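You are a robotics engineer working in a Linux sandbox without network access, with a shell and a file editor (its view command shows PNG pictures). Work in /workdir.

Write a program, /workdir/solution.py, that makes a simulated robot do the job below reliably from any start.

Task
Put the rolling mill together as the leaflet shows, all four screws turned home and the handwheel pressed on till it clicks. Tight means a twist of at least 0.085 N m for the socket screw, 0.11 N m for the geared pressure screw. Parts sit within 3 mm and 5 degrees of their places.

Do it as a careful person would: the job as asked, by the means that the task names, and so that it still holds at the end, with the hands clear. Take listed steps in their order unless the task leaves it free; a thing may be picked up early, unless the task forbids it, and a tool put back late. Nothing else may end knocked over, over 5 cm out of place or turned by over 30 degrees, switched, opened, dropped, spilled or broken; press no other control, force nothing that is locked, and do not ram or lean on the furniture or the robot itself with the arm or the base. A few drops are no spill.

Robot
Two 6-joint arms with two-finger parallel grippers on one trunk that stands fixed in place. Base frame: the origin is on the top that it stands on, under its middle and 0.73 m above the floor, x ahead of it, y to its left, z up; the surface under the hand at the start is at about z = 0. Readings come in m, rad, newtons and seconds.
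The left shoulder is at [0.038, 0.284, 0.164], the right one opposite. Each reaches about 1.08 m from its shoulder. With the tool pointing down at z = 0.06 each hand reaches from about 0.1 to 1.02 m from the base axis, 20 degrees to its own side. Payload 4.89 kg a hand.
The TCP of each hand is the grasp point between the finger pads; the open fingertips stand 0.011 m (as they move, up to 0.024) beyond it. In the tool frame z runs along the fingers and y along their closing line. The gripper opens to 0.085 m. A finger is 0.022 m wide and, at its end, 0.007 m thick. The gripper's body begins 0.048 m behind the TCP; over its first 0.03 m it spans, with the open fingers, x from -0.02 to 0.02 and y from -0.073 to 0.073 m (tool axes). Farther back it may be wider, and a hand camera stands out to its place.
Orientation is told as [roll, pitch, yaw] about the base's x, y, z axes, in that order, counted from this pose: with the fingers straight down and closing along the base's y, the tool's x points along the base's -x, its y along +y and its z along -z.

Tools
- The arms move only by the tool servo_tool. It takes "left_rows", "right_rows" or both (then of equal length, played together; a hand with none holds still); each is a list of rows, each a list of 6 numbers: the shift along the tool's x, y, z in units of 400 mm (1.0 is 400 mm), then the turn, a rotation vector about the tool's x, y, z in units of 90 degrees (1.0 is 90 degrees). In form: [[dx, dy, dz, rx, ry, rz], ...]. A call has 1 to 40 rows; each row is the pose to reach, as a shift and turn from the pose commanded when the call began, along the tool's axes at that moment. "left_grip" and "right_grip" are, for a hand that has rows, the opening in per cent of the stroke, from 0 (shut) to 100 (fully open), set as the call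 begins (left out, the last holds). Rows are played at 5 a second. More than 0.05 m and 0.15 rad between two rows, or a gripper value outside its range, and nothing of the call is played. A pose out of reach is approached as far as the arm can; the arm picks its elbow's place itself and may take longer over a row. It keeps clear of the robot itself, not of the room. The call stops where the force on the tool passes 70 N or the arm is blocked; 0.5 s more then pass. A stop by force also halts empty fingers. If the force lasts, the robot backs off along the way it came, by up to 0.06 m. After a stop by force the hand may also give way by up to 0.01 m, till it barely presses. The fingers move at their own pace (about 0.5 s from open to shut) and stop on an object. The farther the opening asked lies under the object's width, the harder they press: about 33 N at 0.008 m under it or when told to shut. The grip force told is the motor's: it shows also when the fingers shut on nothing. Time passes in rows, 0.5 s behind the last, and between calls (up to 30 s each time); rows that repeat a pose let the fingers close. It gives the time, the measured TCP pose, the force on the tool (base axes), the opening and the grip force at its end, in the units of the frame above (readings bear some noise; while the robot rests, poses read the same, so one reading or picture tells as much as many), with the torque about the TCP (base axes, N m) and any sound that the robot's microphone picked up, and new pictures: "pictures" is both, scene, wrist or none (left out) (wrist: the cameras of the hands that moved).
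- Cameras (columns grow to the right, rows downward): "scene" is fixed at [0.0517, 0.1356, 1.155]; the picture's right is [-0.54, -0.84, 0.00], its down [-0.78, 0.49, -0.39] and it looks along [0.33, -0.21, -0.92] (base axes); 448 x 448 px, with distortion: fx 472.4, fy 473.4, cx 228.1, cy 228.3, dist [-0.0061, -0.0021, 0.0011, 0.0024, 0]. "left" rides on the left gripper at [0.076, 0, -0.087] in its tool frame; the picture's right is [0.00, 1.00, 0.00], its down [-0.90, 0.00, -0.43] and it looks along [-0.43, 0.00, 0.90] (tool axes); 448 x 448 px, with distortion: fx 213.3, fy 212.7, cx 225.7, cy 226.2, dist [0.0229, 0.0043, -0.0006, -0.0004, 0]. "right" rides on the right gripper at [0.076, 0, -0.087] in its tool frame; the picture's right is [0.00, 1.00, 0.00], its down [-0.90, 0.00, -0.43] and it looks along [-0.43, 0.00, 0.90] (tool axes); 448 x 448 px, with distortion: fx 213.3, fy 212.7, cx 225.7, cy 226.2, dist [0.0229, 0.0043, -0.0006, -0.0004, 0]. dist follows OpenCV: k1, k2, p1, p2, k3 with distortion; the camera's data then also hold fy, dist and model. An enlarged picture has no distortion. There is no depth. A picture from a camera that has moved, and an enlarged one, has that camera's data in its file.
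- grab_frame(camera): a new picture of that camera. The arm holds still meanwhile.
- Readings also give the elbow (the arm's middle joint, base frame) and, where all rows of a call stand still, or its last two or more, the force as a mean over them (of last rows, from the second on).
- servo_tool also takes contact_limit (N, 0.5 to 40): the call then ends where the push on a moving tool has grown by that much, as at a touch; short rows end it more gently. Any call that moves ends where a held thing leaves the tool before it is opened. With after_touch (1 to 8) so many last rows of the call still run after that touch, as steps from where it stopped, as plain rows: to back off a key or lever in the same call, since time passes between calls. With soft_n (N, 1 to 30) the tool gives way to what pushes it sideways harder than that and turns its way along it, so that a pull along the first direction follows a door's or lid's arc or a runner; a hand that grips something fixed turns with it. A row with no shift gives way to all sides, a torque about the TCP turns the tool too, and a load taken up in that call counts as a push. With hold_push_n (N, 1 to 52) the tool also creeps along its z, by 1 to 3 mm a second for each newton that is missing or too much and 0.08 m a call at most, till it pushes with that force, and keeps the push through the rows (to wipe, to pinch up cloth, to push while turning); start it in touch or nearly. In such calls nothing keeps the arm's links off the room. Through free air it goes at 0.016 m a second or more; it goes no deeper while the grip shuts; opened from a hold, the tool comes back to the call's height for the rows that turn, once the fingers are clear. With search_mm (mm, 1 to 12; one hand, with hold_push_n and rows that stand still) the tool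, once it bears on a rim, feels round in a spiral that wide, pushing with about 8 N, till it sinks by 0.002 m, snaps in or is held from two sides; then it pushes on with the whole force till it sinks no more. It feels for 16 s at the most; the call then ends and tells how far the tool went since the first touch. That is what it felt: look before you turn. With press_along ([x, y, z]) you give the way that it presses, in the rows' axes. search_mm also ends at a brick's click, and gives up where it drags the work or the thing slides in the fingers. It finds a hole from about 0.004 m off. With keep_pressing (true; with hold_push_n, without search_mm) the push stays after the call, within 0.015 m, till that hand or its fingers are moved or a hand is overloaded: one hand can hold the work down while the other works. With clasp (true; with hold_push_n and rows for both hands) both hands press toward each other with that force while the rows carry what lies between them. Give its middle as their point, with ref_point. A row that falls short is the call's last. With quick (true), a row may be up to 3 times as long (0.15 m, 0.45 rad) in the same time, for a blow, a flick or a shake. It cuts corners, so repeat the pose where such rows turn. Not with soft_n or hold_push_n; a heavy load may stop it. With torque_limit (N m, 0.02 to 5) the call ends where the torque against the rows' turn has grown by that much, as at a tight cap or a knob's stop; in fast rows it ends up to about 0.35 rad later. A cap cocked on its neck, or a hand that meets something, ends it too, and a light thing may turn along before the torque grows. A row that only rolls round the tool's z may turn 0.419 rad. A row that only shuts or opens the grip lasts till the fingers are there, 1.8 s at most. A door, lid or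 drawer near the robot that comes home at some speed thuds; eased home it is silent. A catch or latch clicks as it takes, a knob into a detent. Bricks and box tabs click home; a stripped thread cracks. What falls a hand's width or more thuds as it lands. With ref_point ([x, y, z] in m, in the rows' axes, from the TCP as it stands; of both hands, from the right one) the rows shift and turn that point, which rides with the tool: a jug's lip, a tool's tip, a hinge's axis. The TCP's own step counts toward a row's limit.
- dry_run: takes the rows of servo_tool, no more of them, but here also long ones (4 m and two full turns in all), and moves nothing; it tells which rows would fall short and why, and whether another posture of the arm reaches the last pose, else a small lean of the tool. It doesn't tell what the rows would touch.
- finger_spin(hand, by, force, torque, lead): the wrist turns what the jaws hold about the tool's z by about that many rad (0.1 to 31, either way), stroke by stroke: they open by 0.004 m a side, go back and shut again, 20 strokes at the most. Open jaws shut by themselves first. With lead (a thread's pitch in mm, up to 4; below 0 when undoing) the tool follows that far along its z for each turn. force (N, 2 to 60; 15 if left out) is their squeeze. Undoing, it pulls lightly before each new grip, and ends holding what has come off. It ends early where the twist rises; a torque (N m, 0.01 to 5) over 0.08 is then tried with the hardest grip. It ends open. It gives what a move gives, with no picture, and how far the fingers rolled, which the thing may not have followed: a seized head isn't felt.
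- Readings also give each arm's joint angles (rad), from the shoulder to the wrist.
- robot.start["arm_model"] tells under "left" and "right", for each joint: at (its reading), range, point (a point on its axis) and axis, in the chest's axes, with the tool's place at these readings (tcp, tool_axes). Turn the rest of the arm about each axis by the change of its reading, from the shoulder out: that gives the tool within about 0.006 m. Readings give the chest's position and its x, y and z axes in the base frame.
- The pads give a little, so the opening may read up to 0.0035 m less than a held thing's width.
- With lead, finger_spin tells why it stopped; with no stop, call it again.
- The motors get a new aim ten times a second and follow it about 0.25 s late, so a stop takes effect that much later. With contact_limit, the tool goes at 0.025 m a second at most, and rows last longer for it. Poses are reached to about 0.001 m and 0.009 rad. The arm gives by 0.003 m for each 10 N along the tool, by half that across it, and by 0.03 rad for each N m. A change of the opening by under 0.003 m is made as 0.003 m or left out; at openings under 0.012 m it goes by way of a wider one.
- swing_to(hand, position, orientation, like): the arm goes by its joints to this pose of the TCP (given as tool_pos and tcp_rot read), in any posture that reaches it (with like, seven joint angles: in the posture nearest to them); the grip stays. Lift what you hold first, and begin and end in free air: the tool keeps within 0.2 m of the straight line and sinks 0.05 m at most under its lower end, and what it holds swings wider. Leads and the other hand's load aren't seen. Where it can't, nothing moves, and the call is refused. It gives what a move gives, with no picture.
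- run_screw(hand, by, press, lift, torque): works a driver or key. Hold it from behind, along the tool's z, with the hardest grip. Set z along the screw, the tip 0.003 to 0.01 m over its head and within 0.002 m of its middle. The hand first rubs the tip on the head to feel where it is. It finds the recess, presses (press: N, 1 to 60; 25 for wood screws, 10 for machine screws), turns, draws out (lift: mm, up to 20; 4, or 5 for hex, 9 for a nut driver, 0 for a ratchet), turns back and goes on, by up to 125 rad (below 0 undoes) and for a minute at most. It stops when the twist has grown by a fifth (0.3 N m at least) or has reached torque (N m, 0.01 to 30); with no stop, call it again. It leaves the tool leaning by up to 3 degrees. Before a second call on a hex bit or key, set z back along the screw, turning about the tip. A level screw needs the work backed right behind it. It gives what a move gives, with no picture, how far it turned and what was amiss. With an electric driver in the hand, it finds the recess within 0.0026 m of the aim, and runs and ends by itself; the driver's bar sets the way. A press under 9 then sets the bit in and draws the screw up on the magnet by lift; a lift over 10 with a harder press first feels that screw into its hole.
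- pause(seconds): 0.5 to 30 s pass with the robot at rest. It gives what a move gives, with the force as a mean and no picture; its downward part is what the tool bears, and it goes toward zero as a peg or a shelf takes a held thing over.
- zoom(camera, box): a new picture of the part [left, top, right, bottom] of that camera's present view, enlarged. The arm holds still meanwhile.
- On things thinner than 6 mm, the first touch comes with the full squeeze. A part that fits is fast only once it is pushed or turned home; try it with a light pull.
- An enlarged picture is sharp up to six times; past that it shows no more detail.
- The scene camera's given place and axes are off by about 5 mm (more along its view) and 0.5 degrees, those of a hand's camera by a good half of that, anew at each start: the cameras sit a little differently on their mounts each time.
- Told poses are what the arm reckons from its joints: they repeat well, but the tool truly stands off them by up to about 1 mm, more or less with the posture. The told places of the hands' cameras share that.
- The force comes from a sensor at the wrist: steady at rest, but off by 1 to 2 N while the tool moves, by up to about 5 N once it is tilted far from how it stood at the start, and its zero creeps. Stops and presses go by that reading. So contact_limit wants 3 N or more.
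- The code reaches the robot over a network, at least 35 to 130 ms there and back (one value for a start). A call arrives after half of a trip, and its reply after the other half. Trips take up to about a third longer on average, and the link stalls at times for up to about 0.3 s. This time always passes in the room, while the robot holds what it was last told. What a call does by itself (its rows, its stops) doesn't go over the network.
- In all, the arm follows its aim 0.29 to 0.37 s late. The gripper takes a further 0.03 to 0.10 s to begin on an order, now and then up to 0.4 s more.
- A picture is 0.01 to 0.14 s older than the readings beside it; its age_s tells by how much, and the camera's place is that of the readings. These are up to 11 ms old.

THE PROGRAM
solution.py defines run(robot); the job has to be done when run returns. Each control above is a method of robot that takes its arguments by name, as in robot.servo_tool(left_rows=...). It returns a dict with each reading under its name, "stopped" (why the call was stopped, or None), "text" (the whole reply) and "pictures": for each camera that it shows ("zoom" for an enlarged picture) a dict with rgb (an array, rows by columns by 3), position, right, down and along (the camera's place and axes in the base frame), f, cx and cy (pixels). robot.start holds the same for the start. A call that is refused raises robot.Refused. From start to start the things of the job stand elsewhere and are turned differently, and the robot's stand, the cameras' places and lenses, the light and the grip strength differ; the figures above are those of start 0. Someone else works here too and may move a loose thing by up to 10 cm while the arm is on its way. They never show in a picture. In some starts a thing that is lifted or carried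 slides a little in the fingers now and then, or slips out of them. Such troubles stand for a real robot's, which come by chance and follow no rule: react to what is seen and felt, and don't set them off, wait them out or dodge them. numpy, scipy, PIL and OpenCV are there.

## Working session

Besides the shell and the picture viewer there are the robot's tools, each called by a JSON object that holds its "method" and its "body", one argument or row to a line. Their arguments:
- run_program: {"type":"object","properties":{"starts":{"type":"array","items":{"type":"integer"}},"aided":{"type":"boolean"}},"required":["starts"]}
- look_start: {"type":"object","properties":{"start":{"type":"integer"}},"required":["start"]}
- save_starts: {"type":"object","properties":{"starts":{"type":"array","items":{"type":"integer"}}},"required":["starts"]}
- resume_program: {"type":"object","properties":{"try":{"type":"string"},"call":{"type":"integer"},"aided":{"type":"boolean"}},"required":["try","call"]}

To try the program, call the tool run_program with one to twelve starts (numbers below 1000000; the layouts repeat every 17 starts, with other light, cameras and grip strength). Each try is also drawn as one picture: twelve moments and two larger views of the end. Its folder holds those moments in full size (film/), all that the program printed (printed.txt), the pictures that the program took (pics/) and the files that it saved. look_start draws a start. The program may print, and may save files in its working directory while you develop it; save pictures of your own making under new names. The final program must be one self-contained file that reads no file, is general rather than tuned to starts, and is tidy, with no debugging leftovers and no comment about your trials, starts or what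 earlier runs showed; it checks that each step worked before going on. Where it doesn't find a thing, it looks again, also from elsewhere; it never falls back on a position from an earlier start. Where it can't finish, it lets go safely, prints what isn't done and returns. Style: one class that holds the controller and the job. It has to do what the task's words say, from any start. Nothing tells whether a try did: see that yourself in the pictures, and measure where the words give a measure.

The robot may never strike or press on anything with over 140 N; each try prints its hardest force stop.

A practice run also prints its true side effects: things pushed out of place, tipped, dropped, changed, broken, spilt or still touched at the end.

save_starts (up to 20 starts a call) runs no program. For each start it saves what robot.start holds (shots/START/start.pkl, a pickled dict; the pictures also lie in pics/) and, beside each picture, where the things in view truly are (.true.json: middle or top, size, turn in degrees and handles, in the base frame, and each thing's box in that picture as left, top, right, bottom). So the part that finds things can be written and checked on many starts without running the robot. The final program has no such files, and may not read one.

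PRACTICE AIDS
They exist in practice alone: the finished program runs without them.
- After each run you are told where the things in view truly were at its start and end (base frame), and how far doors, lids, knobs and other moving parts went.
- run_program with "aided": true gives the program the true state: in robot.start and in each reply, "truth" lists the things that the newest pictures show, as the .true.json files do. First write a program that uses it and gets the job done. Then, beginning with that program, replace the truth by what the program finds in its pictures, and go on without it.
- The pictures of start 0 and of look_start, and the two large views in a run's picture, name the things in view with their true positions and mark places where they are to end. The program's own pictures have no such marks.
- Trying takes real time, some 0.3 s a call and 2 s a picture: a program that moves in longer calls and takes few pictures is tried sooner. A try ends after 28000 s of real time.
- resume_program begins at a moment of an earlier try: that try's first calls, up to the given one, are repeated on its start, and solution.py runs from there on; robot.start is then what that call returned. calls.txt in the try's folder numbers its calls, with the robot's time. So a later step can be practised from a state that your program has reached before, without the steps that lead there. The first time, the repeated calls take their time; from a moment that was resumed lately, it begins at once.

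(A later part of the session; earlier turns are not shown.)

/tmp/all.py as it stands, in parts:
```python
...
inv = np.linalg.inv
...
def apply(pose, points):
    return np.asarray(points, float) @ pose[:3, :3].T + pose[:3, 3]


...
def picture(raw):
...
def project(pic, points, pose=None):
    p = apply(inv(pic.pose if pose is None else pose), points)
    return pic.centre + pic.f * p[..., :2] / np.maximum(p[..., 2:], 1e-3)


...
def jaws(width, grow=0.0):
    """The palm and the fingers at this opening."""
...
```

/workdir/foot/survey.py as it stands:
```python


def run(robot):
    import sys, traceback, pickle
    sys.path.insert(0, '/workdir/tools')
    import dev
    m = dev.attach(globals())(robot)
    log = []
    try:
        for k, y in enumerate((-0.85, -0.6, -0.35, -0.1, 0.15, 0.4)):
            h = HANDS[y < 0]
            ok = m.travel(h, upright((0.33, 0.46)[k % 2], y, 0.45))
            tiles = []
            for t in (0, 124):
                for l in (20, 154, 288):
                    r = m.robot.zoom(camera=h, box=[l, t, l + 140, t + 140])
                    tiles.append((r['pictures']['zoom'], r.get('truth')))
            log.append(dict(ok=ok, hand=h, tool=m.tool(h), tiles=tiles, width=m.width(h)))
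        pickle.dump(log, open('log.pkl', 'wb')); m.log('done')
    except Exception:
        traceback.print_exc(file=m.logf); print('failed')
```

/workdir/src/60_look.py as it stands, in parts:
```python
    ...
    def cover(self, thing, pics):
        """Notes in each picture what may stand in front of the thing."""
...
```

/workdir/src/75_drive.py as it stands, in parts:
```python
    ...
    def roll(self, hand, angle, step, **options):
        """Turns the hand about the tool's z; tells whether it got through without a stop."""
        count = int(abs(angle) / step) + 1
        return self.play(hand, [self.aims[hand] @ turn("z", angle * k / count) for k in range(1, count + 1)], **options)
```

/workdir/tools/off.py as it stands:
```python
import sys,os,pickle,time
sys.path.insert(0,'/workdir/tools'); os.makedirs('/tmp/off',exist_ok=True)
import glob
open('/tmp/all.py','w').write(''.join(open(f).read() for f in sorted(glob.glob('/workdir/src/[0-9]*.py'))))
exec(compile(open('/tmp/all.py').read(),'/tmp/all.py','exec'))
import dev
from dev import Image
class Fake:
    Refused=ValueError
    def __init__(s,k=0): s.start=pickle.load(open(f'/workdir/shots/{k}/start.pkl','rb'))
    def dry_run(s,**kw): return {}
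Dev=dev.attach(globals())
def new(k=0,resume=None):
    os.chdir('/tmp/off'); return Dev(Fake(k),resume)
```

{"method": "run_program", "body": {
  "starts": [9,10,11,12,13,14,15,16],
  "aided": true
}}

```text
start 9: the program ran to its end; ended at 28 s after 52 calls; force stops 0; side effects: none; picture: runs/023_start9/film.png
truly, at the start (base frame, m): bronze bearing middle [0.503, 0.216, 0.009], turned 0.0 degrees; bronze bearing middle [0.198, 0.268, 0.009], turned -17.0 degrees; white nylon saddle middle [0.5, 0.128, 0.019], turned 0.0 degrees; white nylon saddle middle [0.566, 0.173, 0.019], turned 16.0 degrees; black pressure block middle [0.435, 0.114, 0.009], turned -132.0 degrees; black pressure block middle [0.486, 0.044, 0.009], turned 117.0 degrees; long roller middle [0.276, 0.147, 0.031], turned 178.0 degrees; short roller middle [0.348, 0.156, 0.031], turned 178.0 degrees; red gear guard middle [0.677, 0.189, 0.059], turned 124.0 degrees; blue bridge middle [0.267, -0.058, 0.026], turned 126.0 degrees; geared tee handle middle [0.475, -0.149, 0.021], turned 29.0 degrees; socket screw middle [0.433, -0.443, 0.01], turned -169.0 degrees; socket screw middle [0.427, -0.319, 0.01], turned 54.0 degrees; geared pressure screw middle [0.165, -0.249, 0.021], turned 114.0 degrees; geared pressure screw middle [0.361, -0.442, 0.027], turned -155.0 degrees; black handwheel middle [0.481, -0.28, 0.053], turned 0.0 degrees
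truly, at the end (base frame, m): bronze bearing middle [0.503, 0.216, 0.009], turned 0.0 degrees; bronze bearing middle [0.198, 0.268, 0.009], turned -17.0 degrees; white nylon saddle middle [0.5, 0.128, 0.019], turned 0.0 degrees; white nylon saddle middle [0.566, 0.173, 0.019], turned 16.0 degrees; black pressure block middle [0.435, 0.114, 0.009], turned -132.0 degrees; black pressure block middle [0.486, 0.044, 0.009], turned 117.0 degrees; long roller middle [0.276, 0.147, 0.031], turned 178.0 degrees; short roller middle [0.348, 0.156, 0.031], turned 178.0 degrees; red gear guard middle [0.677, 0.189, 0.059], turned 124.0 degrees; blue bridge middle [0.267, -0.058, 0.026], turned 126.0 degrees; geared tee handle middle [0.475, -0.149, 0.021], turned 29.0 degrees; socket screw middle [0.433, -0.443, 0.01], turned -169.0 degrees; socket screw middle [0.427, -0.319, 0.01], turned 54.0 degrees; geared pressure screw middle [0.361, -0.442, 0.027], turned -155.0 degrees; black handwheel middle [0.481, -0.28, 0.053], turned 0.0 degrees; pearl thumb nut middle [0.298, 0.48, 0.121], turned -90.0 degrees

start 10: the program ran to its end; ended at 26 s after 52 calls; force stops 0; side effects: none; picture: runs/023_start10/film.png
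truly, at the start (base frame, m): bronze bearing middle [0.464, -0.209, 0.009], turned 132.0 degrees; bronze bearing middle [0.484, 0.0, 0.009], turned -1.0 degrees; white nylon saddle middle [0.273, -0.362, 0.019], turned 100.0 degrees; white nylon saddle middle [0.551, -0.135, 0.019], turned 11.0 degrees; black pressure block middle [0.464, -0.065, 0.009], turned 71.0 degrees; black pressure block middle [0.544, -0.055, 0.009], turned -140.0 degrees; long roller middle [0.231, -0.154, 0.031], turned 173.0 degrees; short roller middle [0.304, -0.152, 0.031], turned 173.0 degrees; red gear guard middle [0.643, -0.119, 0.059], turned 16.0 degrees; blue bridge middle [0.326, -0.604, 0.032], turned 76.0 degrees; geared tee handle middle [0.132, -0.641, 0.021], turned 51.0 degrees; socket screw middle [0.208, -0.688, 0.004], turned 176.0 degrees; socket screw middle [0.402, -0.764, 0.009], turned -109.0 degrees; geared pressure screw middle [0.482, -0.297, 0.021], turned 98.0 degrees; geared pressure screw middle [0.467, -0.441, 0.021], turned 106.0 degrees; black handwheel middle [0.481, -0.58, 0.053], turned 0.0 degrees
truly, at the end (base frame, m): bronze bearing middle [0.464, -0.209, 0.009], turned 132.0 degrees; bronze bearing middle [0.484, 0.0, 0.009], turned -1.0 degrees; white nylon saddle middle [0.273, -0.362, 0.019], turned 100.0 degrees; white nylon saddle middle [0.551, -0.135, 0.019], turned 11.0 degrees; black pressure block middle [0.464, -0.065, 0.009], turned 71.0 degrees; black pressure block middle [0.544, -0.055, 0.009], turned -140.0 degrees; long roller middle [0.231, -0.154, 0.031], turned 173.0 degrees; short roller middle [0.304, -0.152, 0.031], turned 173.0 degrees; red gear guard middle [0.643, -0.119, 0.059], turned 16.0 degrees; blue bridge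 middle [0.326, -0.604, 0.032], turned 76.0 degrees; geared tee handle middle [0.132, -0.641, 0.021], turned 51.0 degrees; socket screw middle [0.208, -0.688, 0.004], turned 176.0 degrees; socket screw middle [0.402, -0.764, 0.009], turned -109.0 degrees; geared pressure screw middle [0.482, -0.297, 0.021], turned 98.0 degrees; geared pressure screw middle [0.467, -0.441, 0.021], turned 106.0 degrees; black handwheel middle [0.481, -0.58, 0.053], turned 0.0 degrees

start 11: the program ran to its end; ended at 27 s after 52 calls; force stops 0; side effects: none; picture: runs/023_start11/film.png
truly, at the start (base frame, m): bronze bearing middle [0.583, 0.199, 0.009], turned 162.0 degrees; bronze bearing middle [0.462, 0.108, 0.009], turned 167.0 degrees; white nylon saddle middle [0.394, 0.026, 0.019], turned 48.0 degrees; white nylon saddle middle [0.434, 0.19, 0.019], turned 42.0 degrees; black pressure block middle [0.221, -0.108, 0.009], turned 29.0 degrees; black pressure block middle [0.482, 0.275, 0.009], turned 105.0 degrees; long roller middle [0.17, 0.112, 0.031], turned 147.0 degrees; short roller middle [0.237, 0.082, 0.031], turned 147.0 degrees; red gear guard middle [0.652, 0.149, 0.059], turned -11.0 degrees; blue bridge middle [0.254, -0.384, 0.029], turned -148.0 degrees; geared tee handle middle [0.315, -0.53, 0.025], turned 175.0 degrees; socket screw middle [0.293, -0.048, 0.004], turned 158.0 degrees; socket screw middle [0.446, -0.229, 0.004], turned 15.0 degrees; geared pressure screw middle [0.183, -0.193, 0.021], turned 99.0 degrees; geared pressure screw middle [0.489, -0.172, 0.021], turned -104.0 degrees; black handwheel middle [0.481, -0.33, 0.053], turned 0.0 degrees
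truly, at the end (base frame, m): bronze bearing middle [0.583, 0.199, 0.009], turned 162.0 degrees; bronze bearing middle [0.462, 0.108, 0.009], turned 167.0 degrees; white nylon saddle middle [0.394, 0.026, 0.019], turned 48.0 degrees; white nylon saddle middle [0.434, 0.19, 0.019], turned 42.0 degrees; black pressure block middle [0.221, -0.108, 0.009], turned 29.0 degrees; black pressure block middle [0.482, 0.275, 0.009], turned 105.0 degrees; long roller middle [0.17, 0.112, 0.031], turned 147.0 degrees; short roller middle [0.237, 0.082, 0.031], turned 147.0 degrees; red gear guard middle [0.652, 0.149, 0.059], turned -11.0 degrees; blue bridge middle [0.254, -0.384, 0.029], turned -148.0 degrees; geared tee handle middle [0.315, -0.53, 0.025], turned 175.0 degrees; socket screw middle [0.293, -0.048, 0.004], turned 158.0 degrees; socket screw middle [0.446, -0.229, 0.004], turned 15.0 degrees; geared pressure screw middle [0.489, -0.172, 0.021], turned -104.0 degrees; black handwheel middle [0.481, -0.33, 0.053], turned 0.0 degrees; pearl thumb nut middle [0.298, 0.43, 0.121], turned -90.0 degrees

start 12: the program ran to its end; ended at 29 s after 52 calls; force stops 0; side effects: none; picture: runs/023_start12/film.png
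truly, at the start (base frame, m): bronze bearing middle [0.481, -0.064, 0.009], turned -147.0 degrees; bronze bearing middle [0.498, 0.218, 0.009], turned -21.0 degrees; white nylon saddle middle [0.288, -0.135, 0.019], turned 173.0 degrees; white nylon saddle middle [0.58, 0.253, 0.019], turned 114.0 degrees; black pressure block middle [0.287, -0.006, 0.009], turned -4.0 degrees; black pressure block middle [0.64, 0.196, 0.009], turned -45.0 degrees; long roller middle [0.305, 0.15, 0.031], turned 172.0 degrees; short roller middle [0.378, 0.15, 0.031], turned 172.0 degrees; red gear guard middle [0.444, 0.316, 0.059], turned 49.0 degrees; blue bridge middle [0.188, -0.114, 0.02], turned -176.0 degrees; geared tee handle middle [0.105, -0.293, 0.021], turned 152.0 degrees; socket screw middle [0.283, -0.273, 0.01], turned 143.0 degrees; socket screw middle [0.481, -0.188, 0.004], turned -45.0 degrees; geared pressure screw middle [0.183, -0.372, 0.021], turned 99.0 degrees; geared pressure screw middle [0.475, -0.343, 0.027], turned -173.0 degrees; black handwheel middle [0.481, -0.28, 0.053], turned 0.0 degrees
truly, at the end (base frame, m): bronze bearing middle [0.481, -0.064, 0.009], turned -147.0 degrees; bronze bearing middle [0.498, 0.218, 0.009], turned -21.0 degrees; white nylon saddle middle [0.288, -0.135, 0.019], turned 173.0 degrees; white nylon saddle middle [0.58, 0.253, 0.019], turned 114.0 degrees; black pressure block middle [0.287, -0.006, 0.009], turned -4.0 degrees; black pressure block middle [0.64, 0.196, 0.009], turned -45.0 degrees; long roller middle [0.305, 0.15, 0.031], turned 172.0 degrees; short roller middle [0.378, 0.15, 0.031], turned 172.0 degrees; red gear guard middle [0.444, 0.316, 0.059], turned 49.0 degrees; blue bridge middle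 [0.188, -0.114, 0.02], turned -176.0 degrees; geared tee handle middle [0.105, -0.293, 0.021], turned 152.0 degrees; socket screw middle [0.283, -0.273, 0.01], turned 143.0 degrees; socket screw middle [0.481, -0.188, 0.004], turned -45.0 degrees; geared pressure screw middle [0.183, -0.372, 0.021], turned 99.0 degrees; geared pressure screw middle [0.475, -0.343, 0.027], turned -173.0 degrees; black handwheel middle [0.481, -0.28, 0.053], turned 0.0 degrees

start 13: the program ran to its end; ended at 30 s after 52 calls; force stops 0; side effects: none; picture: runs/023_start13/film.png
truly, at the start (base frame, m): bronze bearing middle [0.473, -0.03, 0.009], turned 102.0 degrees; bronze bearing middle [0.493, 0.108, 0.009], turned 87.0 degrees; white nylon saddle middle [0.642, 0.157, 0.019], turned 138.0 degrees; white nylon saddle middle [0.479, 0.247, 0.019], turned 129.0 degrees; black pressure block middle [0.212, -0.104, 0.009], turned 2.0 degrees; black pressure block middle [0.405, 0.183, 0.009], turned 48.0 degrees; long roller middle [0.205, 0.088, 0.031], turned -148.0 degrees; short roller middle [0.261, 0.135, 0.031], turned -148.0 degrees; red gear guard middle [0.604, 0.227, 0.059], turned 104.0 degrees; blue bridge middle [0.291, -0.228, 0.032], turned -113.0 degrees; geared tee handle middle [0.382, -0.472, 0.026], turned 129.0 degrees; socket screw middle [0.388, -0.179, 0.004], turned 159.0 degrees; socket screw middle [0.467, -0.374, 0.01], turned 65.0 degrees; geared pressure screw middle [0.184, -0.36, 0.021], turned -147.0 degrees; geared pressure screw middle [0.097, -0.101, 0.021], turned 136.0 degrees; black handwheel middle [0.481, -0.28, 0.053], turned 0.0 degrees
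truly, at the end (base frame, m): bronze bearing middle [0.473, -0.03, 0.009], turned 102.0 degrees; bronze bearing middle [0.493, 0.108, 0.009], turned 87.0 degrees; white nylon saddle middle [0.642, 0.157, 0.019], turned 138.0 degrees; white nylon saddle middle [0.479, 0.247, 0.019], turned 129.0 degrees; black pressure block middle [0.212, -0.104, 0.009], turned 2.0 degrees; black pressure block middle [0.405, 0.183, 0.009], turned 48.0 degrees; long roller middle [0.205, 0.088, 0.031], turned -148.0 degrees; short roller middle [0.261, 0.135, 0.031], turned -148.0 degrees; red gear guard middle [0.604, 0.227, 0.059], turned 104.0 degrees; blue bridge middle [0.291, -0.228, 0.032], turned -113.0 degrees; geared tee handle middle [0.382, -0.472, 0.026], turned 129.0 degrees; socket screw middle [0.388, -0.179, 0.004], turned 159.0 degrees; socket screw middle [0.467, -0.374, 0.01], turned 65.0 degrees; geared pressure screw middle [0.184, -0.36, 0.021], turned -147.0 degrees; geared pressure screw middle [0.097, -0.101, 0.021], turned 136.0 degrees; black handwheel middle [0.481, -0.28, 0.053], turned 0.0 degrees

start 14: the program ran to its end; ended at 27 s after 52 calls; force stops 0; side effects: none; picture: runs/023_start14/film.png
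truly, at the start (base frame, m): bronze bearing middle [0.282, -0.051, 0.009], turned 172.0 degrees; bronze bearing middle [0.414, 0.316, 0.009], turned -135.0 degrees; white nylon saddle middle [0.523, 0.253, 0.019], turned -80.0 degrees; white nylon saddle middle [0.416, 0.227, 0.019], turned -46.0 degrees; black pressure block middle [0.456, 0.054, 0.009], turned 14.0 degrees; black pressure block middle [0.352, 0.109, 0.009], turned -42.0 degrees; long roller middle [0.192, 0.102, 0.031], turned 170.0 degrees; short roller middle [0.265, 0.1, 0.031], turned 170.0 degrees; red gear guard middle [0.642, 0.206, 0.059], turned 136.0 degrees; blue bridge middle [0.361, -0.43, 0.026], turned -130.0 degrees; geared tee handle middle [0.489, -0.11, 0.021], turned -178.0 degrees; socket screw middle [0.496, -0.327, 0.01], turned -118.0 degrees; socket screw middle [0.191, -0.262, 0.004], turned -137.0 degrees; geared pressure screw middle [0.089, -0.269, 0.021], turned 35.0 degrees; geared pressure screw middle [0.229, -0.454, 0.014], turned -88.0 degrees; black handwheel middle [0.481, -0.28, 0.053], turned 0.0 degrees
truly, at the end (base frame, m): bronze bearing middle [0.282, -0.051, 0.009], turned 172.0 degrees; bronze bearing middle [0.414, 0.316, 0.009], turned -135.0 degrees; white nylon saddle middle [0.523, 0.253, 0.019], turned -80.0 degrees; white nylon saddle middle [0.416, 0.227, 0.019], turned -46.0 degrees; black pressure block middle [0.456, 0.054, 0.009], turned 14.0 degrees; black pressure block middle [0.352, 0.109, 0.009], turned -42.0 degrees; long roller middle [0.192, 0.102, 0.031], turned 170.0 degrees; short roller middle [0.265, 0.1, 0.031], turned 170.0 degrees; red gear guard middle [0.642, 0.206, 0.059], turned 136.0 degrees; blue bridge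 middle [0.361, -0.43, 0.026], turned -130.0 degrees; geared tee handle middle [0.489, -0.11, 0.021], turned -178.0 degrees; socket screw middle [0.496, -0.327, 0.01], turned -118.0 degrees; socket screw middle [0.191, -0.262, 0.004], turned -137.0 degrees; geared pressure screw middle [0.089, -0.269, 0.021], turned 35.0 degrees; geared pressure screw middle [0.229, -0.454, 0.014], turned -88.0 degrees; black handwheel middle [0.481, -0.28, 0.053], turned 0.0 degrees

start 15: the program ran to its end; ended at 26 s after 52 calls; force stops 0; side effects: none; picture: runs/023_start15/film.png
truly, at the start (base frame, m): bronze bearing middle [0.403, 0.217, 0.009], turned 1.0 degrees; bronze bearing middle [0.525, 0.168, 0.009], turned 102.0 degrees; white nylon saddle middle [0.702, 0.24, 0.019], turned -127.0 degrees; white nylon saddle middle [0.46, 0.052, 0.019], turned -83.0 degrees; black pressure block middle [0.675, 0.171, 0.009], turned 145.0 degrees; black pressure block middle [0.219, 0.0, 0.009], turned 33.0 degrees; long roller middle [0.212, 0.159, 0.031], turned 178.0 degrees; short roller middle [0.284, 0.168, 0.031], turned 178.0 degrees; red gear guard middle [0.557, 0.236, 0.059], turned 86.0 degrees; blue bridge middle [0.202, -0.42, 0.02], turned 84.0 degrees; geared tee handle middle [0.323, -0.458, 0.027], turned -27.0 degrees; socket screw middle [0.314, -0.213, 0.01], turned 83.0 degrees; socket screw middle [0.283, -0.06, 0.004], turned -121.0 degrees; geared pressure screw middle [0.493, -0.148, 0.021], turned 140.0 degrees; geared pressure screw middle [0.13, -0.132, 0.021], turned 79.0 degrees; black handwheel middle [0.481, -0.28, 0.053], turned 0.0 degrees
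truly, at the end (base frame, m): bronze bearing middle [0.403, 0.217, 0.009], turned 1.0 degrees; bronze bearing middle [0.525, 0.168, 0.009], turned 102.0 degrees; white nylon saddle middle [0.702, 0.24, 0.019], turned -127.0 degrees; white nylon saddle middle [0.46, 0.052, 0.019], turned -83.0 degrees; black pressure block middle [0.675, 0.171, 0.009], turned 145.0 degrees; black pressure block middle [0.219, 0.0, 0.009], turned 33.0 degrees; long roller middle [0.212, 0.159, 0.031], turned 178.0 degrees; short roller middle [0.284, 0.168, 0.031], turned 178.0 degrees; red gear guard middle [0.557, 0.236, 0.059], turned 86.0 degrees; blue bridge middle [0.202, -0.42, 0.02], turned 84.0 degrees; geared tee handle middle [0.323, -0.458, 0.027], turned -27.0 degrees; socket screw middle [0.314, -0.213, 0.01], turned 83.0 degrees; socket screw middle [0.283, -0.06, 0.004], turned -121.0 degrees; geared pressure screw middle [0.493, -0.148, 0.021], turned 140.0 degrees; geared pressure screw middle [0.13, -0.132, 0.021], turned 79.0 degrees; black handwheel middle [0.481, -0.28, 0.053], turned 0.0 degrees

start 16: the program ran to its end; ended at 25 s after 52 calls; force stops 0; side effects: none; picture: runs/023_start16/film.png
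truly, at the start (base frame, m): bronze bearing middle [0.451, 0.245, 0.009], turned 77.0 degrees; bronze bearing middle [0.603, 0.204, 0.009], turned -149.0 degrees; white nylon saddle middle [0.251, -0.137, 0.019], turned 178.0 degrees; white nylon saddle middle [0.535, 0.152, 0.019], turned -133.0 degrees; black pressure block middle [0.477, 0.029, 0.009], turned -36.0 degrees; black pressure block middle [0.46, 0.315, 0.009], turned -90.0 degrees; long roller middle [0.272, 0.176, 0.031], turned -179.0 degrees; short roller middle [0.343, 0.188, 0.031], turned -179.0 degrees; red gear guard middle [0.538, 0.243, 0.059], turned -5.0 degrees; blue bridge middle [0.238, -0.29, 0.025], turned 107.0 degrees; geared tee handle middle [0.406, -0.453, 0.027], turned -42.0 degrees; socket screw middle [0.45, -0.33, 0.01], turned 163.0 degrees; socket screw middle [0.517, -0.199, 0.007], turned 121.0 degrees; geared pressure screw middle [0.444, -0.127, 0.021], turned 126.0 degrees; geared pressure screw middle [0.326, -0.166, 0.014], turned 166.0 degrees; black handwheel middle [0.481, -0.28, 0.053], turned 0.0 degrees
truly, at the end (base frame, m): bronze bearing middle [0.451, 0.245, 0.009], turned 77.0 degrees; bronze bearing middle [0.603, 0.204, 0.009], turned -149.0 degrees; white nylon saddle middle [0.251, -0.137, 0.019], turned 178.0 degrees; white nylon saddle middle [0.535, 0.152, 0.019], turned -133.0 degrees; black pressure block middle [0.477, 0.029, 0.009], turned -36.0 degrees; black pressure block middle [0.46, 0.315, 0.009], turned -90.0 degrees; long roller middle [0.272, 0.176, 0.031], turned -179.0 degrees; short roller middle [0.343, 0.188, 0.031], turned -179.0 degrees; red gear guard middle [0.538, 0.243, 0.059], turned -5.0 degrees; blue bridge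 middle [0.238, -0.29, 0.025], turned 107.0 degrees; geared tee handle middle [0.406, -0.453, 0.027], turned -42.0 degrees; socket screw middle [0.45, -0.33, 0.01], turned 163.0 degrees; socket screw middle [0.517, -0.199, 0.007], turned 121.0 degrees; geared pressure screw middle [0.444, -0.127, 0.021], turned 126.0 degrees; geared pressure screw middle [0.326, -0.166, 0.014], turned 166.0 degrees; black handwheel middle [0.481, -0.28, 0.053], turned 0.0 degrees
```

```bash
cd /workdir; for d in $(ls -d runs/023*); do echo $d $(stat -c %y $d/log.pkl | cut -c12-19) $(grep -v "True err" $d/log.txt | cut -c1-200); done
```

```text
runs/023_start10 09:38:18 [52 t26 r46] done
runs/023_start11 09:38:37 [52 t26 r46] done
runs/023_start12 09:38:39 [52 t28 r46] done
runs/023_start13 09:38:24 [52 t30 r53] done
runs/023_start14 09:38:19 [52 t27 r49] done
runs/023_start15 09:38:40 [52 t26 r44] done
runs/023_start16 09:38:39 [52 t24 r43] done
runs/023_start9 09:38:22 [52 t28 r50] done
```

```bash
cd /workdir && cat > src/35_finding.py <<'EOF'


# ---------------------------------------------------------------- finding things in a picture

def lens(pic):
    """The matrix that takes directions in the base frame to the picture's pixels."""
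    return np.array([[pic.f, 0, pic.centre[0]], [0, pic.f, pic.centre[1]], [0, 0, 1]]) @ pic.pose[:3, :3].T


def on_plane(pic, xy, height):
    """Where the rays through these pixels meet a level plane."""
    xy, eye = np.asarray(xy, float), pic.pose[:3, 3]
    rays = np.concatenate([xy, np.ones_like(xy[..., :1])], -1) @ inv(lens(pic)).T
    return eye + rays * (height - eye[2]) / np.minimum(rays[..., 2:], -0.2)


def from_above(tiles):
    """One picture that looks straight down, put together from enlarged ones taken from the same place."""
    eye = tiles[0].pose[:3, 3]
    corners = np.vstack([on_plane(t, [(0, 0), (448, 0), (0, 448), (448, 448)], 0.0) for t in tiles]) - eye
    pixel = eye[2] / 650
    low, high = (v.clip(-eye[2], eye[2]) / pixel for v in (corners.min(0), corners.max(0)))
    size = (int(high[0] - low[0]), int(high[1] - low[1]))
    raw = dict(position=eye, right=X, down=-Y, along=-Z, f=650.0, cx=-low[0], cy=high[1], rgb=np.zeros((*size[::-1], 3), np.uint8))
    blank, free = picture(raw), np.zeros(size[::-1], np.uint8)
    for tile in tiles:
        warp = lens(blank) @ inv(lens(tile))
        clear = 1 - silhouette(tile.own, tile)
        inside = cv2.warpPerspective(cv2.copyMakeBorder(clear[1:-1, 1:-1], 1, 1, 1, 1, cv2.BORDER_CONSTANT), warp, size,
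                                     flags=cv2.INTER_NEAREST)
        raw["rgb"][inside > 0] = cv2.warpPerspective(tile.rgb, warp, size)[inside > 0]
        free |= inside
    pic = picture(raw)
    pic.hand, pic.own, pic.free = tiles[0].hand, [], cv2.erode(free, np.ones((5, 5), np.uint8)) > 0
    return pic


def paint(mask, solid, pose, pic, corner=(0, 0), scale=1.0, value=1):
    """Fills the part of the mask that the solid covers."""
    def pixels(outline, z):
        points = apply(pose @ solid.pose, np.c_[outline, np.full(len(outline), z)])
        return np.round((project(pic, points) - corner) * scale * 8).clip(-1e6, 1e6).astype(np.int32)

    ends = [[pixels(loop, z) for loop in solid.loops] for z in (solid.z0, solid.z1)]
    if len(solid.loops) > 1 and np.ptp(solid.loops[1]) > 0.02:
        for loops in ends:
            cv2.fillPoly(mask, loops, value, shift=3)
        for a, b in zip(*ends):
            for side in np.stack([a, np.roll(a, 1, 0), np.roll(b, 1, 0), b], 1):
                cv2.fillConvexPoly(mask, side, value, shift=3)
    else:
        cv2.fillConvexPoly(mask, cv2.convexHull(np.vstack([ends[0][0], ends[1][0]])), value, shift=3)


def silhouette(placed, pic):
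    """The pixels that these pairs of solids and their pose cover."""
    mask = np.zeros(pic.rgb.shape[:2], np.uint8)
    for solids, pose in placed:
        for solid in solids:
            paint(mask, solid, pose, pic)
    return mask
EOF
cat > tools/surv.py <<'EOF'
exec(open('/workdir/tools/off.py').read())
NAMES={'bronze bearing':'bearing','white nylon saddle':'saddle','black pressure block':'block','long roller':'long roller','short roller':'short roller','red gear guard':'guard','blue bridge':'bridge','geared tee handle':'tee','socket screw':'socket screw','geared pressure screw':'geared screw','black handwheel':'wheel','mill parts board':'board','roller rest':'rest'}
def load(k):
    f=glob.glob(f'/workdir/runs/02[23]_start{k}/log.pkl')[0] if isinstance(k,int) else k
    log=pickle.load(open(f,'rb')); pics=[]; T={}
    for v in log:
        tiles=[]
        for raw,truth in v['tiles']:
            p=picture(raw); p.hand=v['hand']; p.own=[(jaws(v['width'],2.0),v['tool'])]; tiles.append(p)
            for t in truth or []: T[(t['name'],tuple(t['centre']))]=t
        pics.append(from_above(tiles))
    return pics,list(T.values())
EOF
cat > /tmp/t.py <<'EOF'
exec(open('/workdir/tools/surv.py').read())
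t=time.time(); pics,T=load(4); print(time.time()-t,[p.rgb.shape for p in pics])
for t in T:
    if t['name'] not in NAMES or 'board' in t['name']: print(t)
ims=[np.rot90(p.rgb*p.free[...,None]) for p in pics]
h=max(i.shape[0] for i in ims); w=max(i.shape[1] for i in ims)
M=np.zeros((3*h,2*w,3),np.uint8)
for k,i in enumerate(ims): M[k//2*h:k//2*h+i.shape[0],k%2*w:k%2*w+i.shape[1]]=i
Image.fromarray(M).resize((int(2*w*.62),int(3*h*.62)),Image.LANCZOS).save('/workdir/v/a.png')
EOF
python /tmp/t.py
```

```text
1.0192949771881104 [(1300, 708, 3), (1300, 709, 3), (1300, 710, 3), (1300, 710, 3), (1300, 708, 3), (1300, 708, 3)]
```

View /workdir/v/a.png

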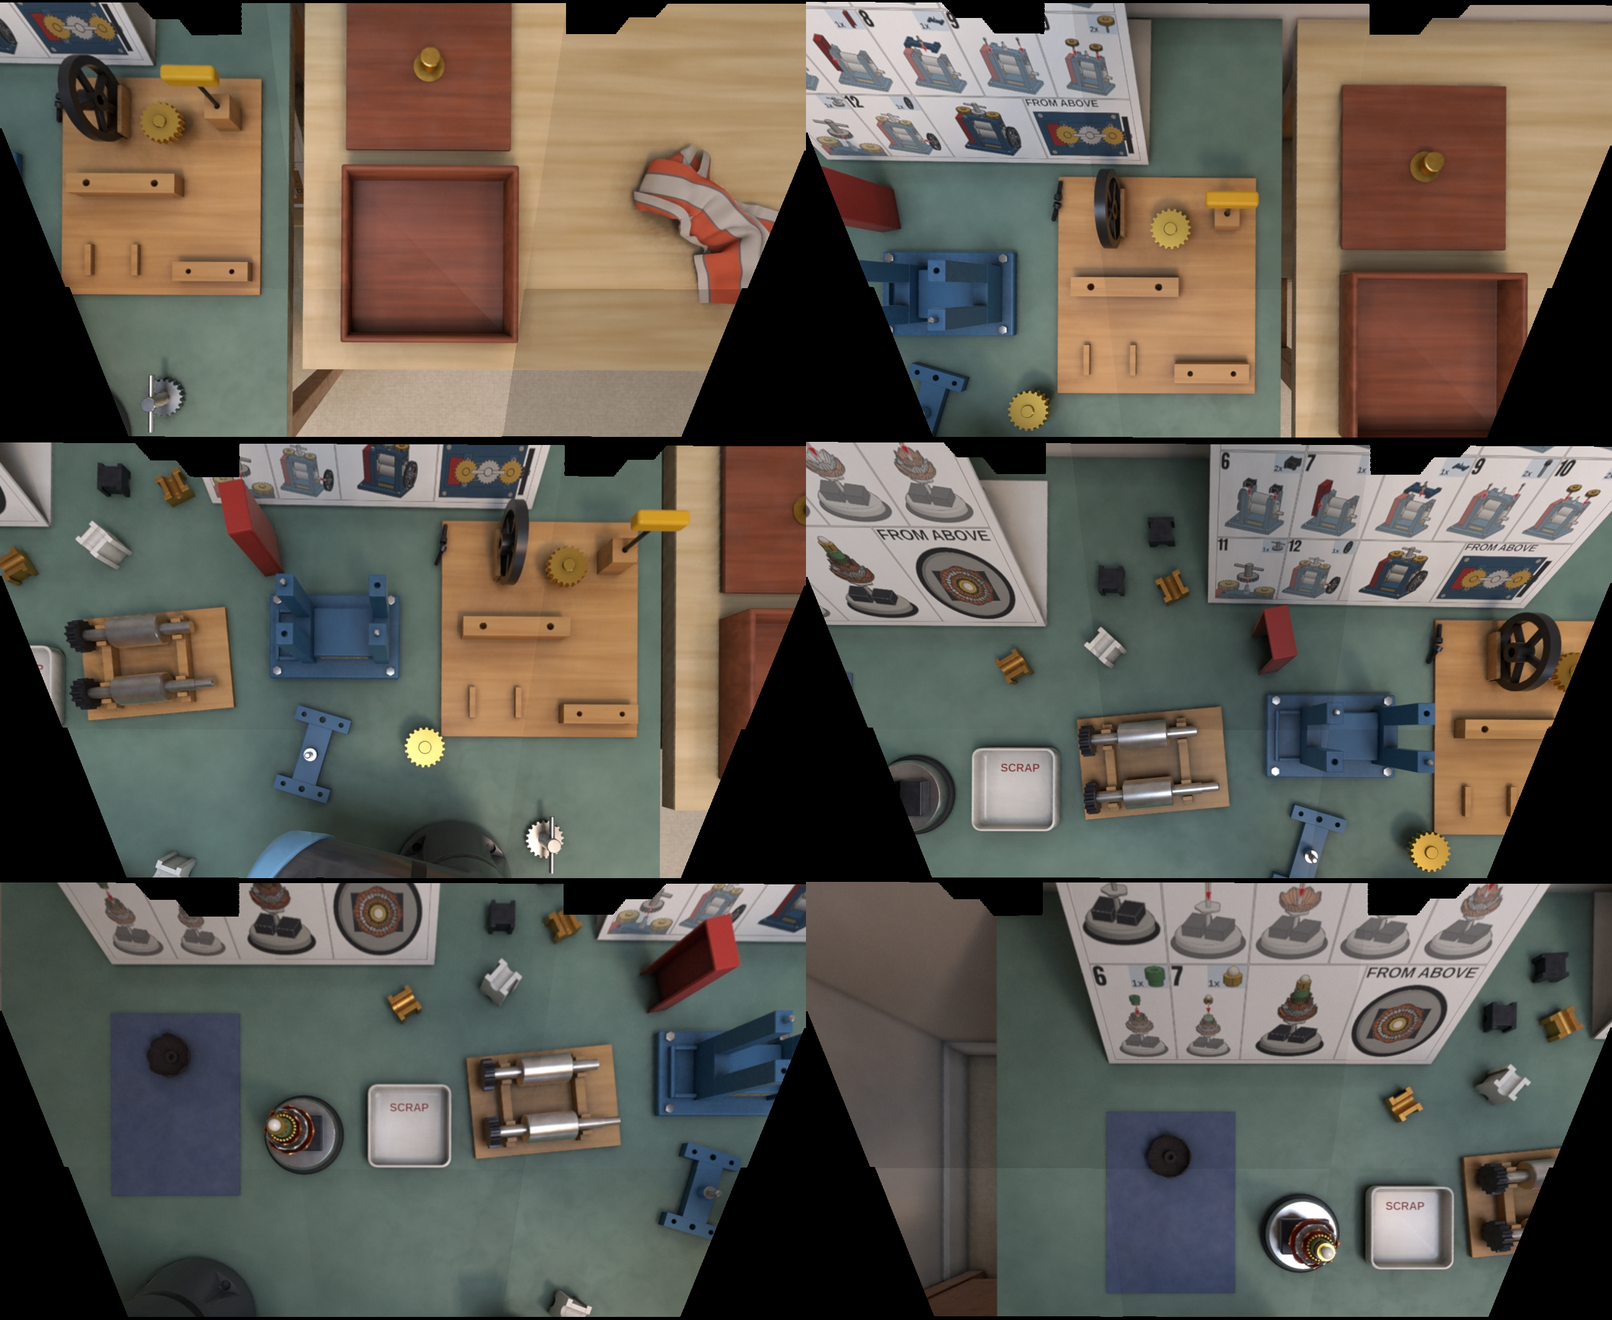

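```bash
cd /workdir && cat > /tmp/t.py <<'EOF'
exec(open('/workdir/tools/surv.py').read())
ims=[]
for k in range(17):
    pics,T=load(k)
    pickle.dump(([dict(p.__dict__,tones=None) for p in pics],T),open(f'/tmp/sv{k}.pkl','wb'))
    b=[t for t in T if 'wheel' in t['name']][0]['centre'][1]+0.25
    p=min(pics,key=lambda p:abs(p.pose[1,3]-b))
    im=np.rot90(p.rgb*p.free[...,None]); im=cv2.resize(np.ascontiguousarray(im),(520,283),interpolation=cv2.INTER_AREA); cv2.putText(im,str(k),(5,275),0,0.7,(255,255,0),2); ims.append(im)
    o=[]
    for p in pics:
        L=np.log(cv2.blur(p.rgb,(5,5)).astype(np.float32)+4)[p.free][::20]; u,v=L[:,0]-L[:,1],L[:,2]-L[:,1]
        g=(u<0)&(v<0.1)&(L[:,1]>3.5)
        H,eu,ev=np.histogram2d(u[g],v[g],[np.arange(-0.8,0.01,0.02),np.arange(-0.6,0.11,0.02)]); H=cv2.GaussianBlur(H,(0,0),1.5); i,j=np.unravel_index(H.argmax(),H.shape)
        o.append('(%.2f %.2f %d %.2f)'%(eu[i]+.01,ev[j]+.01,np.exp(np.median(L[g,1])),g.mean()))
    print(k,*o)
ims.append(ims[0]*0)
Image.fromarray(np.vstack([np.hstack(ims[i:i+3]) for i in range(0,18,3)])).save('/workdir/v/a.png')
EOF
python /tmp/t.py
```

```text
0 (-0.11 -0.11 94 0.05) (-0.11 -0.11 108 0.14) (-0.09 -0.11 110 0.32) (-0.09 -0.13 106 0.39) (-0.07 -0.13 120 0.57) (-0.09 -0.13 109 0.45)
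1 (-0.05 -0.21 106 0.27) (-0.07 -0.21 99 0.38) (-0.07 -0.19 94 0.56) (-0.07 -0.19 88 0.45) (-0.09 -0.19 88 0.56) (-0.07 -0.19 85 0.28)
2 (-0.07 -0.17 89 0.08) (-0.05 -0.19 85 0.16) (-0.05 -0.19 90 0.34) (-0.05 -0.21 80 0.39) (-0.07 -0.17 89 0.57) (-0.07 -0.17 78 0.45)
3 (-0.17 -0.09 100 0.07) (-0.15 -0.09 98 0.16) (-0.15 -0.09 108 0.34) (-0.15 -0.11 100 0.45) (-0.13 -0.13 100 0.60) (-0.13 -0.11 106 0.50)
4 (-0.13 -0.09 117 0.16) (-0.15 -0.09 108 0.26) (-0.17 -0.07 110 0.49) (-0.17 -0.07 102 0.47) (-0.15 -0.07 100 0.64) (-0.15 -0.07 101 0.41)
5 (-0.17 -0.09 123 0.17) (-0.01 0.03 121 0.36) (-0.19 -0.07 113 0.54) (-0.19 -0.07 115 0.62) (-0.11 -0.09 110 0.64) (-0.11 -0.07 106 0.41)
6 (-0.03 -0.17 131 0.21) (-0.07 -0.15 118 0.30) (-0.07 -0.15 118 0.52) (-0.09 -0.13 104 0.44) (-0.13 -0.13 94 0.62) (-0.13 -0.13 94 0.35)
7 (-0.11 -0.13 81 0.06) (-0.11 -0.13 78 0.12) (-0.11 -0.13 90 0.33) (-0.09 -0.15 83 0.41) (-0.07 -0.13 96 0.58) (-0.07 -0.13 96 0.46)
8 (-0.15 -0.09 100 0.07) (-0.13 -0.09 104 0.15) (-0.13 -0.09 109 0.33) (-0.13 -0.09 100 0.43) (-0.11 -0.09 92 0.57) (-0.11 -0.09 88 0.45)
9 (-0.13 -0.13 111 0.07) (-0.13 -0.13 113 0.15) (-0.13 -0.11 115 0.32) (-0.11 -0.13 115 0.40) (-0.07 -0.15 100 0.56) (-0.09 -0.15 99 0.44)
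10 (-0.05 -0.17 111 0.22) (-0.07 -0.15 94 0.30) (-0.07 -0.15 85 0.53) (-0.09 -0.15 81 0.43) (-0.09 -0.13 83 0.61) (-0.09 -0.13 85 0.33)
11 (-0.01 -0.19 118 0.05) (-0.01 -0.19 101 0.14) (-0.01 -0.17 102 0.34) (-0.01 -0.17 100 0.38) (-0.11 -0.11 92 0.59) (-0.11 -0.11 86 0.46)
12 (-0.09 -0.21 88 0.06) (-0.09 -0.19 100 0.15) (-0.09 -0.21 96 0.34) (-0.07 -0.21 89 0.40) (-0.11 -0.19 86 0.55) (-0.09 -0.19 67 0.43)
13 (-0.11 -0.15 88 0.06) (-0.09 -0.15 90 0.15) (-0.09 -0.17 98 0.33) (-0.09 -0.17 96 0.42) (-0.11 -0.15 90 0.60) (-0.13 -0.15 82 0.47)
14 (-0.09 -0.17 92 0.06) (-0.09 -0.17 89 0.14) (-0.07 -0.21 110 0.35) (-0.07 -0.21 94 0.42) (-0.01 -0.23 111 0.53) (-0.01 -0.23 92 0.40)
15 (-0.07 -0.15 85 0.05) (-0.05 -0.17 94 0.13) (-0.05 -0.17 96 0.32) (-0.03 -0.17 96 0.39) (-0.09 -0.15 88 0.57) (-0.09 -0.15 81 0.44)
16 (-0.13 -0.11 99 0.07) (-0.11 -0.11 110 0.14) (-0.11 -0.13 111 0.34) (-0.11 -0.13 106 0.40) (-0.13 -0.11 101 0.58) (-0.13 -0.11 96 0.47)
```

View /workdir/v/a.png

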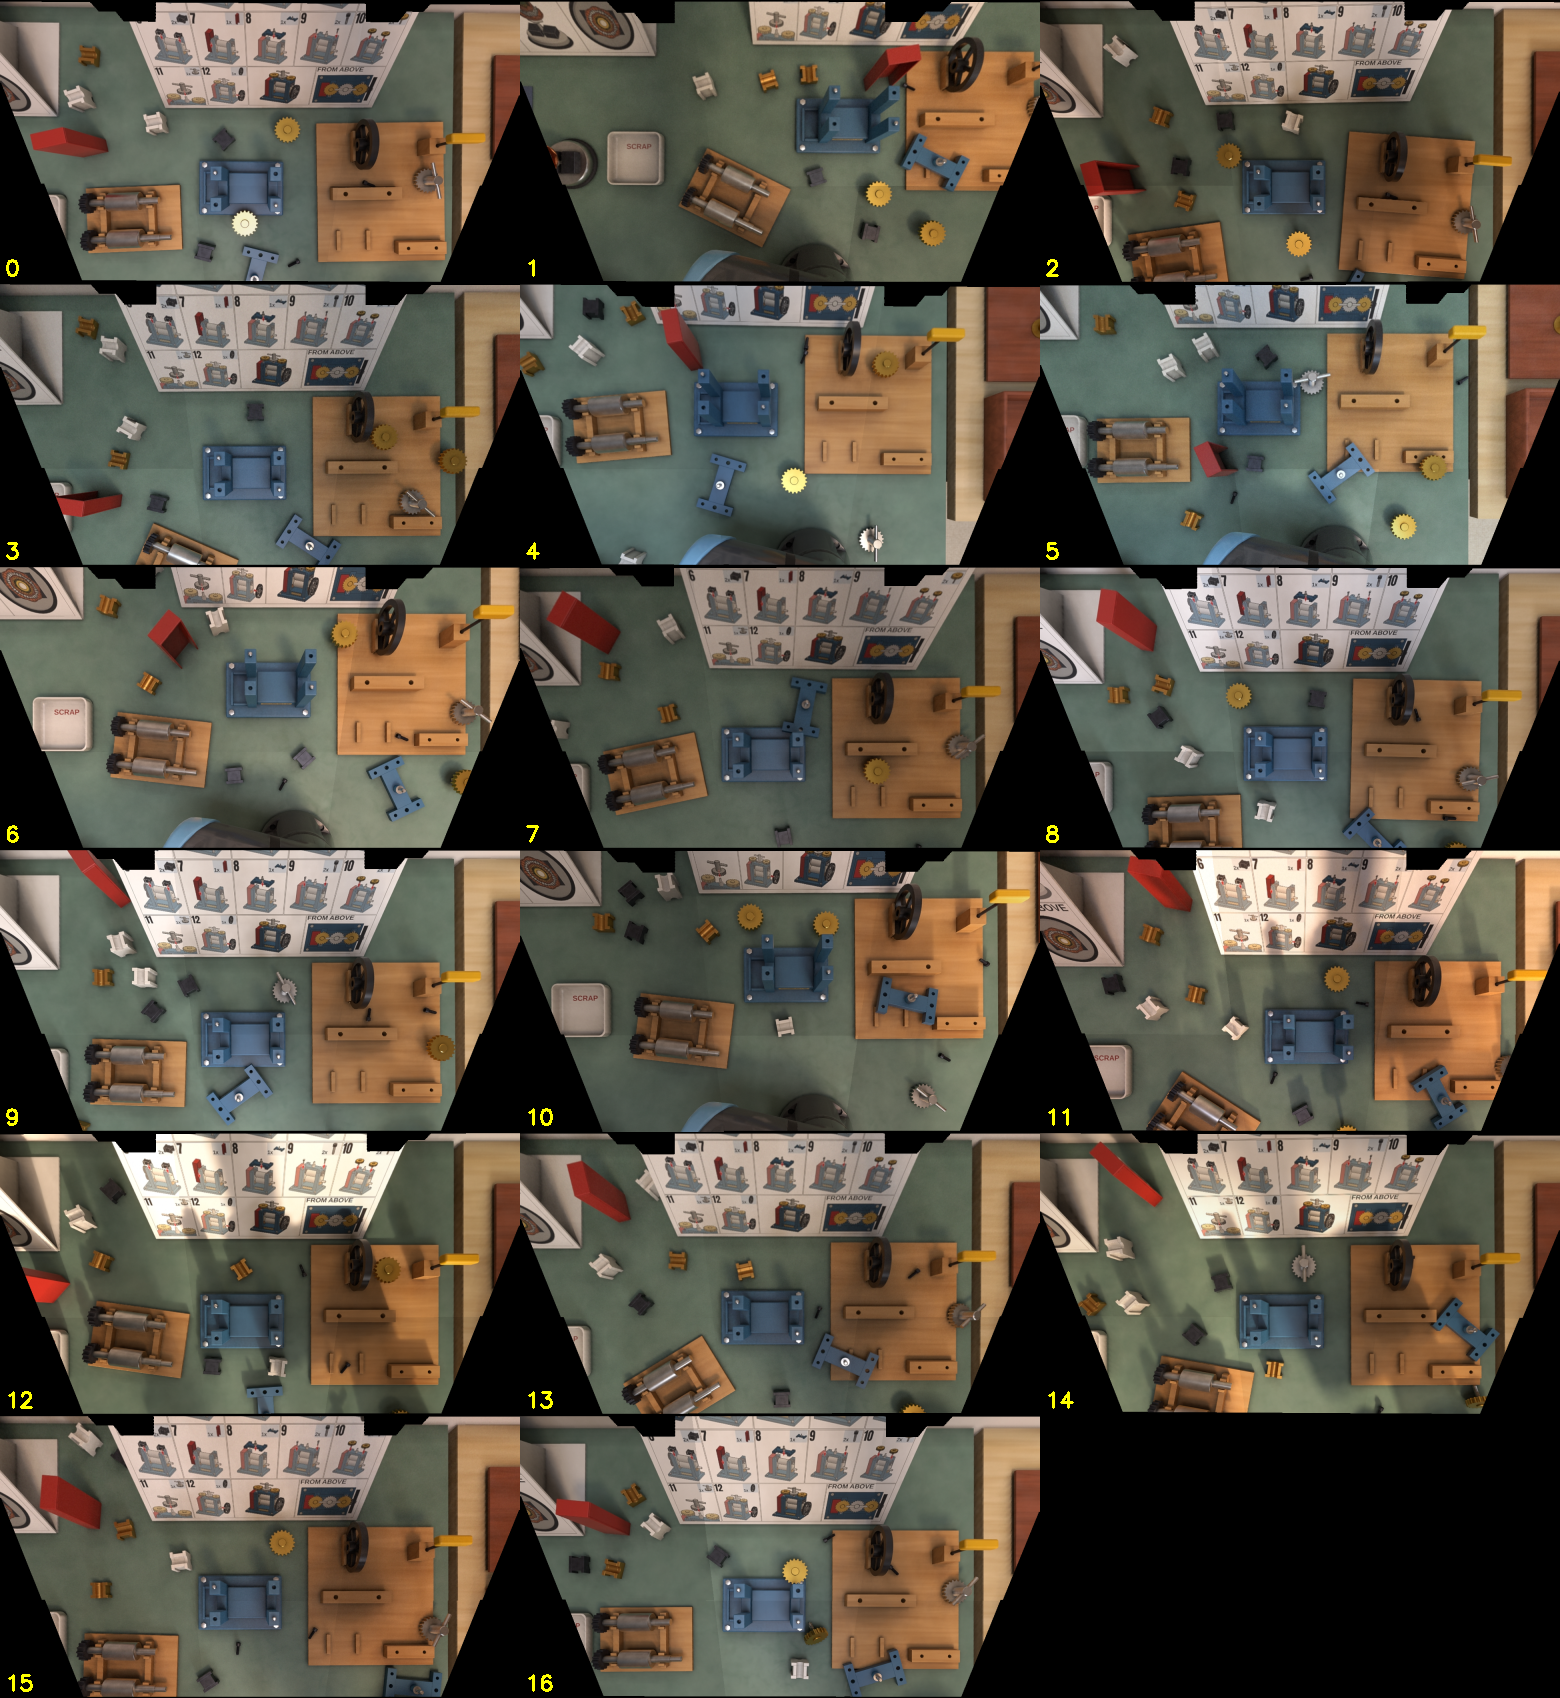

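```bash
cd /workdir && cat >> tools/surv.py <<'EOF'
def cached(k):
    P,T=pickle.load(open(f'/tmp/sv{k}.pkl','rb')); out=[]
    for d in P:
        p=Record(**d); p.tones=cv2.GaussianBlur(np.log(p.rgb.astype(np.float32)+25.0),(0,0),0.7); out.append(p)
    return out,T
EOF
cat > /tmp/t.py <<'EOF'
exec(open('/workdir/tools/surv.py').read())
from collections import defaultdict
S=defaultdict(list)
for k in range(17):
    pics,T=cached(k)
    W=np.array([t for t in T if 'wheel' in t['name']][0]['centre'])
    for p in pics:
        L=np.log(cv2.GaussianBlur(p.rgb.astype(np.float32),(0,0),1.0)+10)
        F=np.dstack([L[...,1]-(L[...,0]+L[...,2])/2,L[...,0]-L[...,2],L[...,1]])
        g=p.free&(F[...,0]>0.07)&(F[...,0]<0.2)&(abs(F[...,1])<0.35)
        if g.mean()<0.1: continue
        ref=np.median(F[g],axis=0); S['ref'].append(ref[None]); F=F-ref
        def take(name,pt,r):
            x,y=project(p,np.array(pt)).astype(int)
            if r<x<p.rgb.shape[1]-r and r<y<p.rgb.shape[0]-r and p.free[y,x] and abs(pt[1]-p.pose[1,3])<0.22: S[name].append(F[y-r:y+r+1,x-r:x+r+1].reshape(-1,3))
        S['table'].append(F[g][::500])
        for t in T:
            n=NAMES.get(t['name']); c=np.array(t['centre'])
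            if n in('bearing','saddle','block','guard','long roller'): take(n,c,7)
            if n=='socket screw': take(n,c,1)
            if n=='geared screw' and t['tilt']<5: take(n,c+[0.014,0,0.019],4)
            if n=='tee': take(n,c,7)
            if n=='bridge': take(n,c+[0,0,-0.008]+0.024*np.array([-np.sin(np.radians(t['yaw']+90)),np.cos(np.radians(t['yaw']+90)),0]),4)
            if n=='wheel': take(n,c+[0,-0.003,0.045],2); take('wood',c+[-0.13,-0.06,-0.047],8); take('frame',[0.378,c[1]+0.2,0.03],10); take('side',[0.3,c[1]-0.26,0],6); take('paper',[0.56,c[1]+0.2,0.035],12)
for n,v in S.items():
    v=np.vstack(v); print('%-14s'%n,*[np.array2string(np.percentile(v[:,i],[2,15,50,85,98]),precision=2) for i in range(3)])
EOF
python /tmp/t.py
```

```text
ref            [0.09 0.1  0.11 0.12 0.13] [-0.11 -0.04  0.04  0.12  0.16] [4.44 4.53 4.65 4.76 4.84]
table          [-0.03 -0.01  0.    0.01  0.02] [-0.09 -0.04  0.    0.03  0.09] [-0.57 -0.2   0.    0.15  0.3 ]
tee            [-0.14 -0.13 -0.13 -0.11 -0.08] [-0.08  0.01  0.11  0.2   0.3 ] [-0.53 -0.14  0.17  0.72  0.96]
side           [-0.08 -0.08 -0.07 -0.06 -0.05] [0.39 0.42 0.45 0.49 0.53] [0.18 0.29 0.42 0.54 0.64]
socket screw   [-0.19 -0.17 -0.12 -0.04 -0.01] [-0.11 -0.05  0.06  0.56  0.7 ] [-1.68 -1.29 -0.89 -0.31  0.06]
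geared screw   [-0.14  0.11  0.13  0.14  0.16] [0.11 0.66 0.96 1.05 1.1 ] [-0.68  0.01  0.22  0.71  0.8 ]
wheel          [-0.17 -0.16 -0.15 -0.13 -0.09] [-0.02  0.04  0.1   0.22  0.59] [-0.97 -0.87 -0.75 -0.6  -0.27]
wood           [-0.13 -0.11 -0.1  -0.08 -0.07] [0.51 0.6  0.64 0.7  0.76] [-0.33 -0.18 -0.03  0.24  0.4 ]
saddle         [-0.13 -0.12 -0.12 -0.11 -0.1 ] [0.05 0.1  0.13 0.15 0.19] [0.02 0.28 0.45 0.61 0.78]
block          [-0.18 -0.17 -0.17 -0.16 -0.13] [-0.11 -0.09 -0.03  0.02  0.04] [-0.98 -0.77 -0.59 -0.24 -0.04]
bridge         [-0.14 -0.13 -0.1  -0.06 -0.04] [-0.6  -0.56 -0.39 -0.27 -0.17] [-0.3  -0.14 -0.05  0.17  0.29]
frame          [-0.12 -0.11 -0.09 -0.07 -0.06] [-0.6  -0.52 -0.47 -0.39 -0.36] [-0.25 -0.15 -0.03  0.06  0.12]
paper          [-0.17 -0.13 -0.12 -0.12 -0.09] [-0.24  0.06  0.12  0.15  0.24] [-0.73  0.02  0.47  0.58  0.67]
bearing        [0.02 0.03 0.05 0.08 0.13] [0.75 0.97 1.11 1.33 1.54] [-0.68 -0.49 -0.24  0.08  0.57]
long roller    [-0.14 -0.13 -0.13 -0.11 -0.09] [-0.1  -0.03  0.06  0.15  0.19] [-0.02  0.15  0.42  0.85  0.98]
guard          [-0.62 -0.55 -0.48 -0.37 -0.26] [0.52 0.73 0.94 1.18 1.48] [-1.7  -1.27 -0.75 -0.4  -0.06]
```

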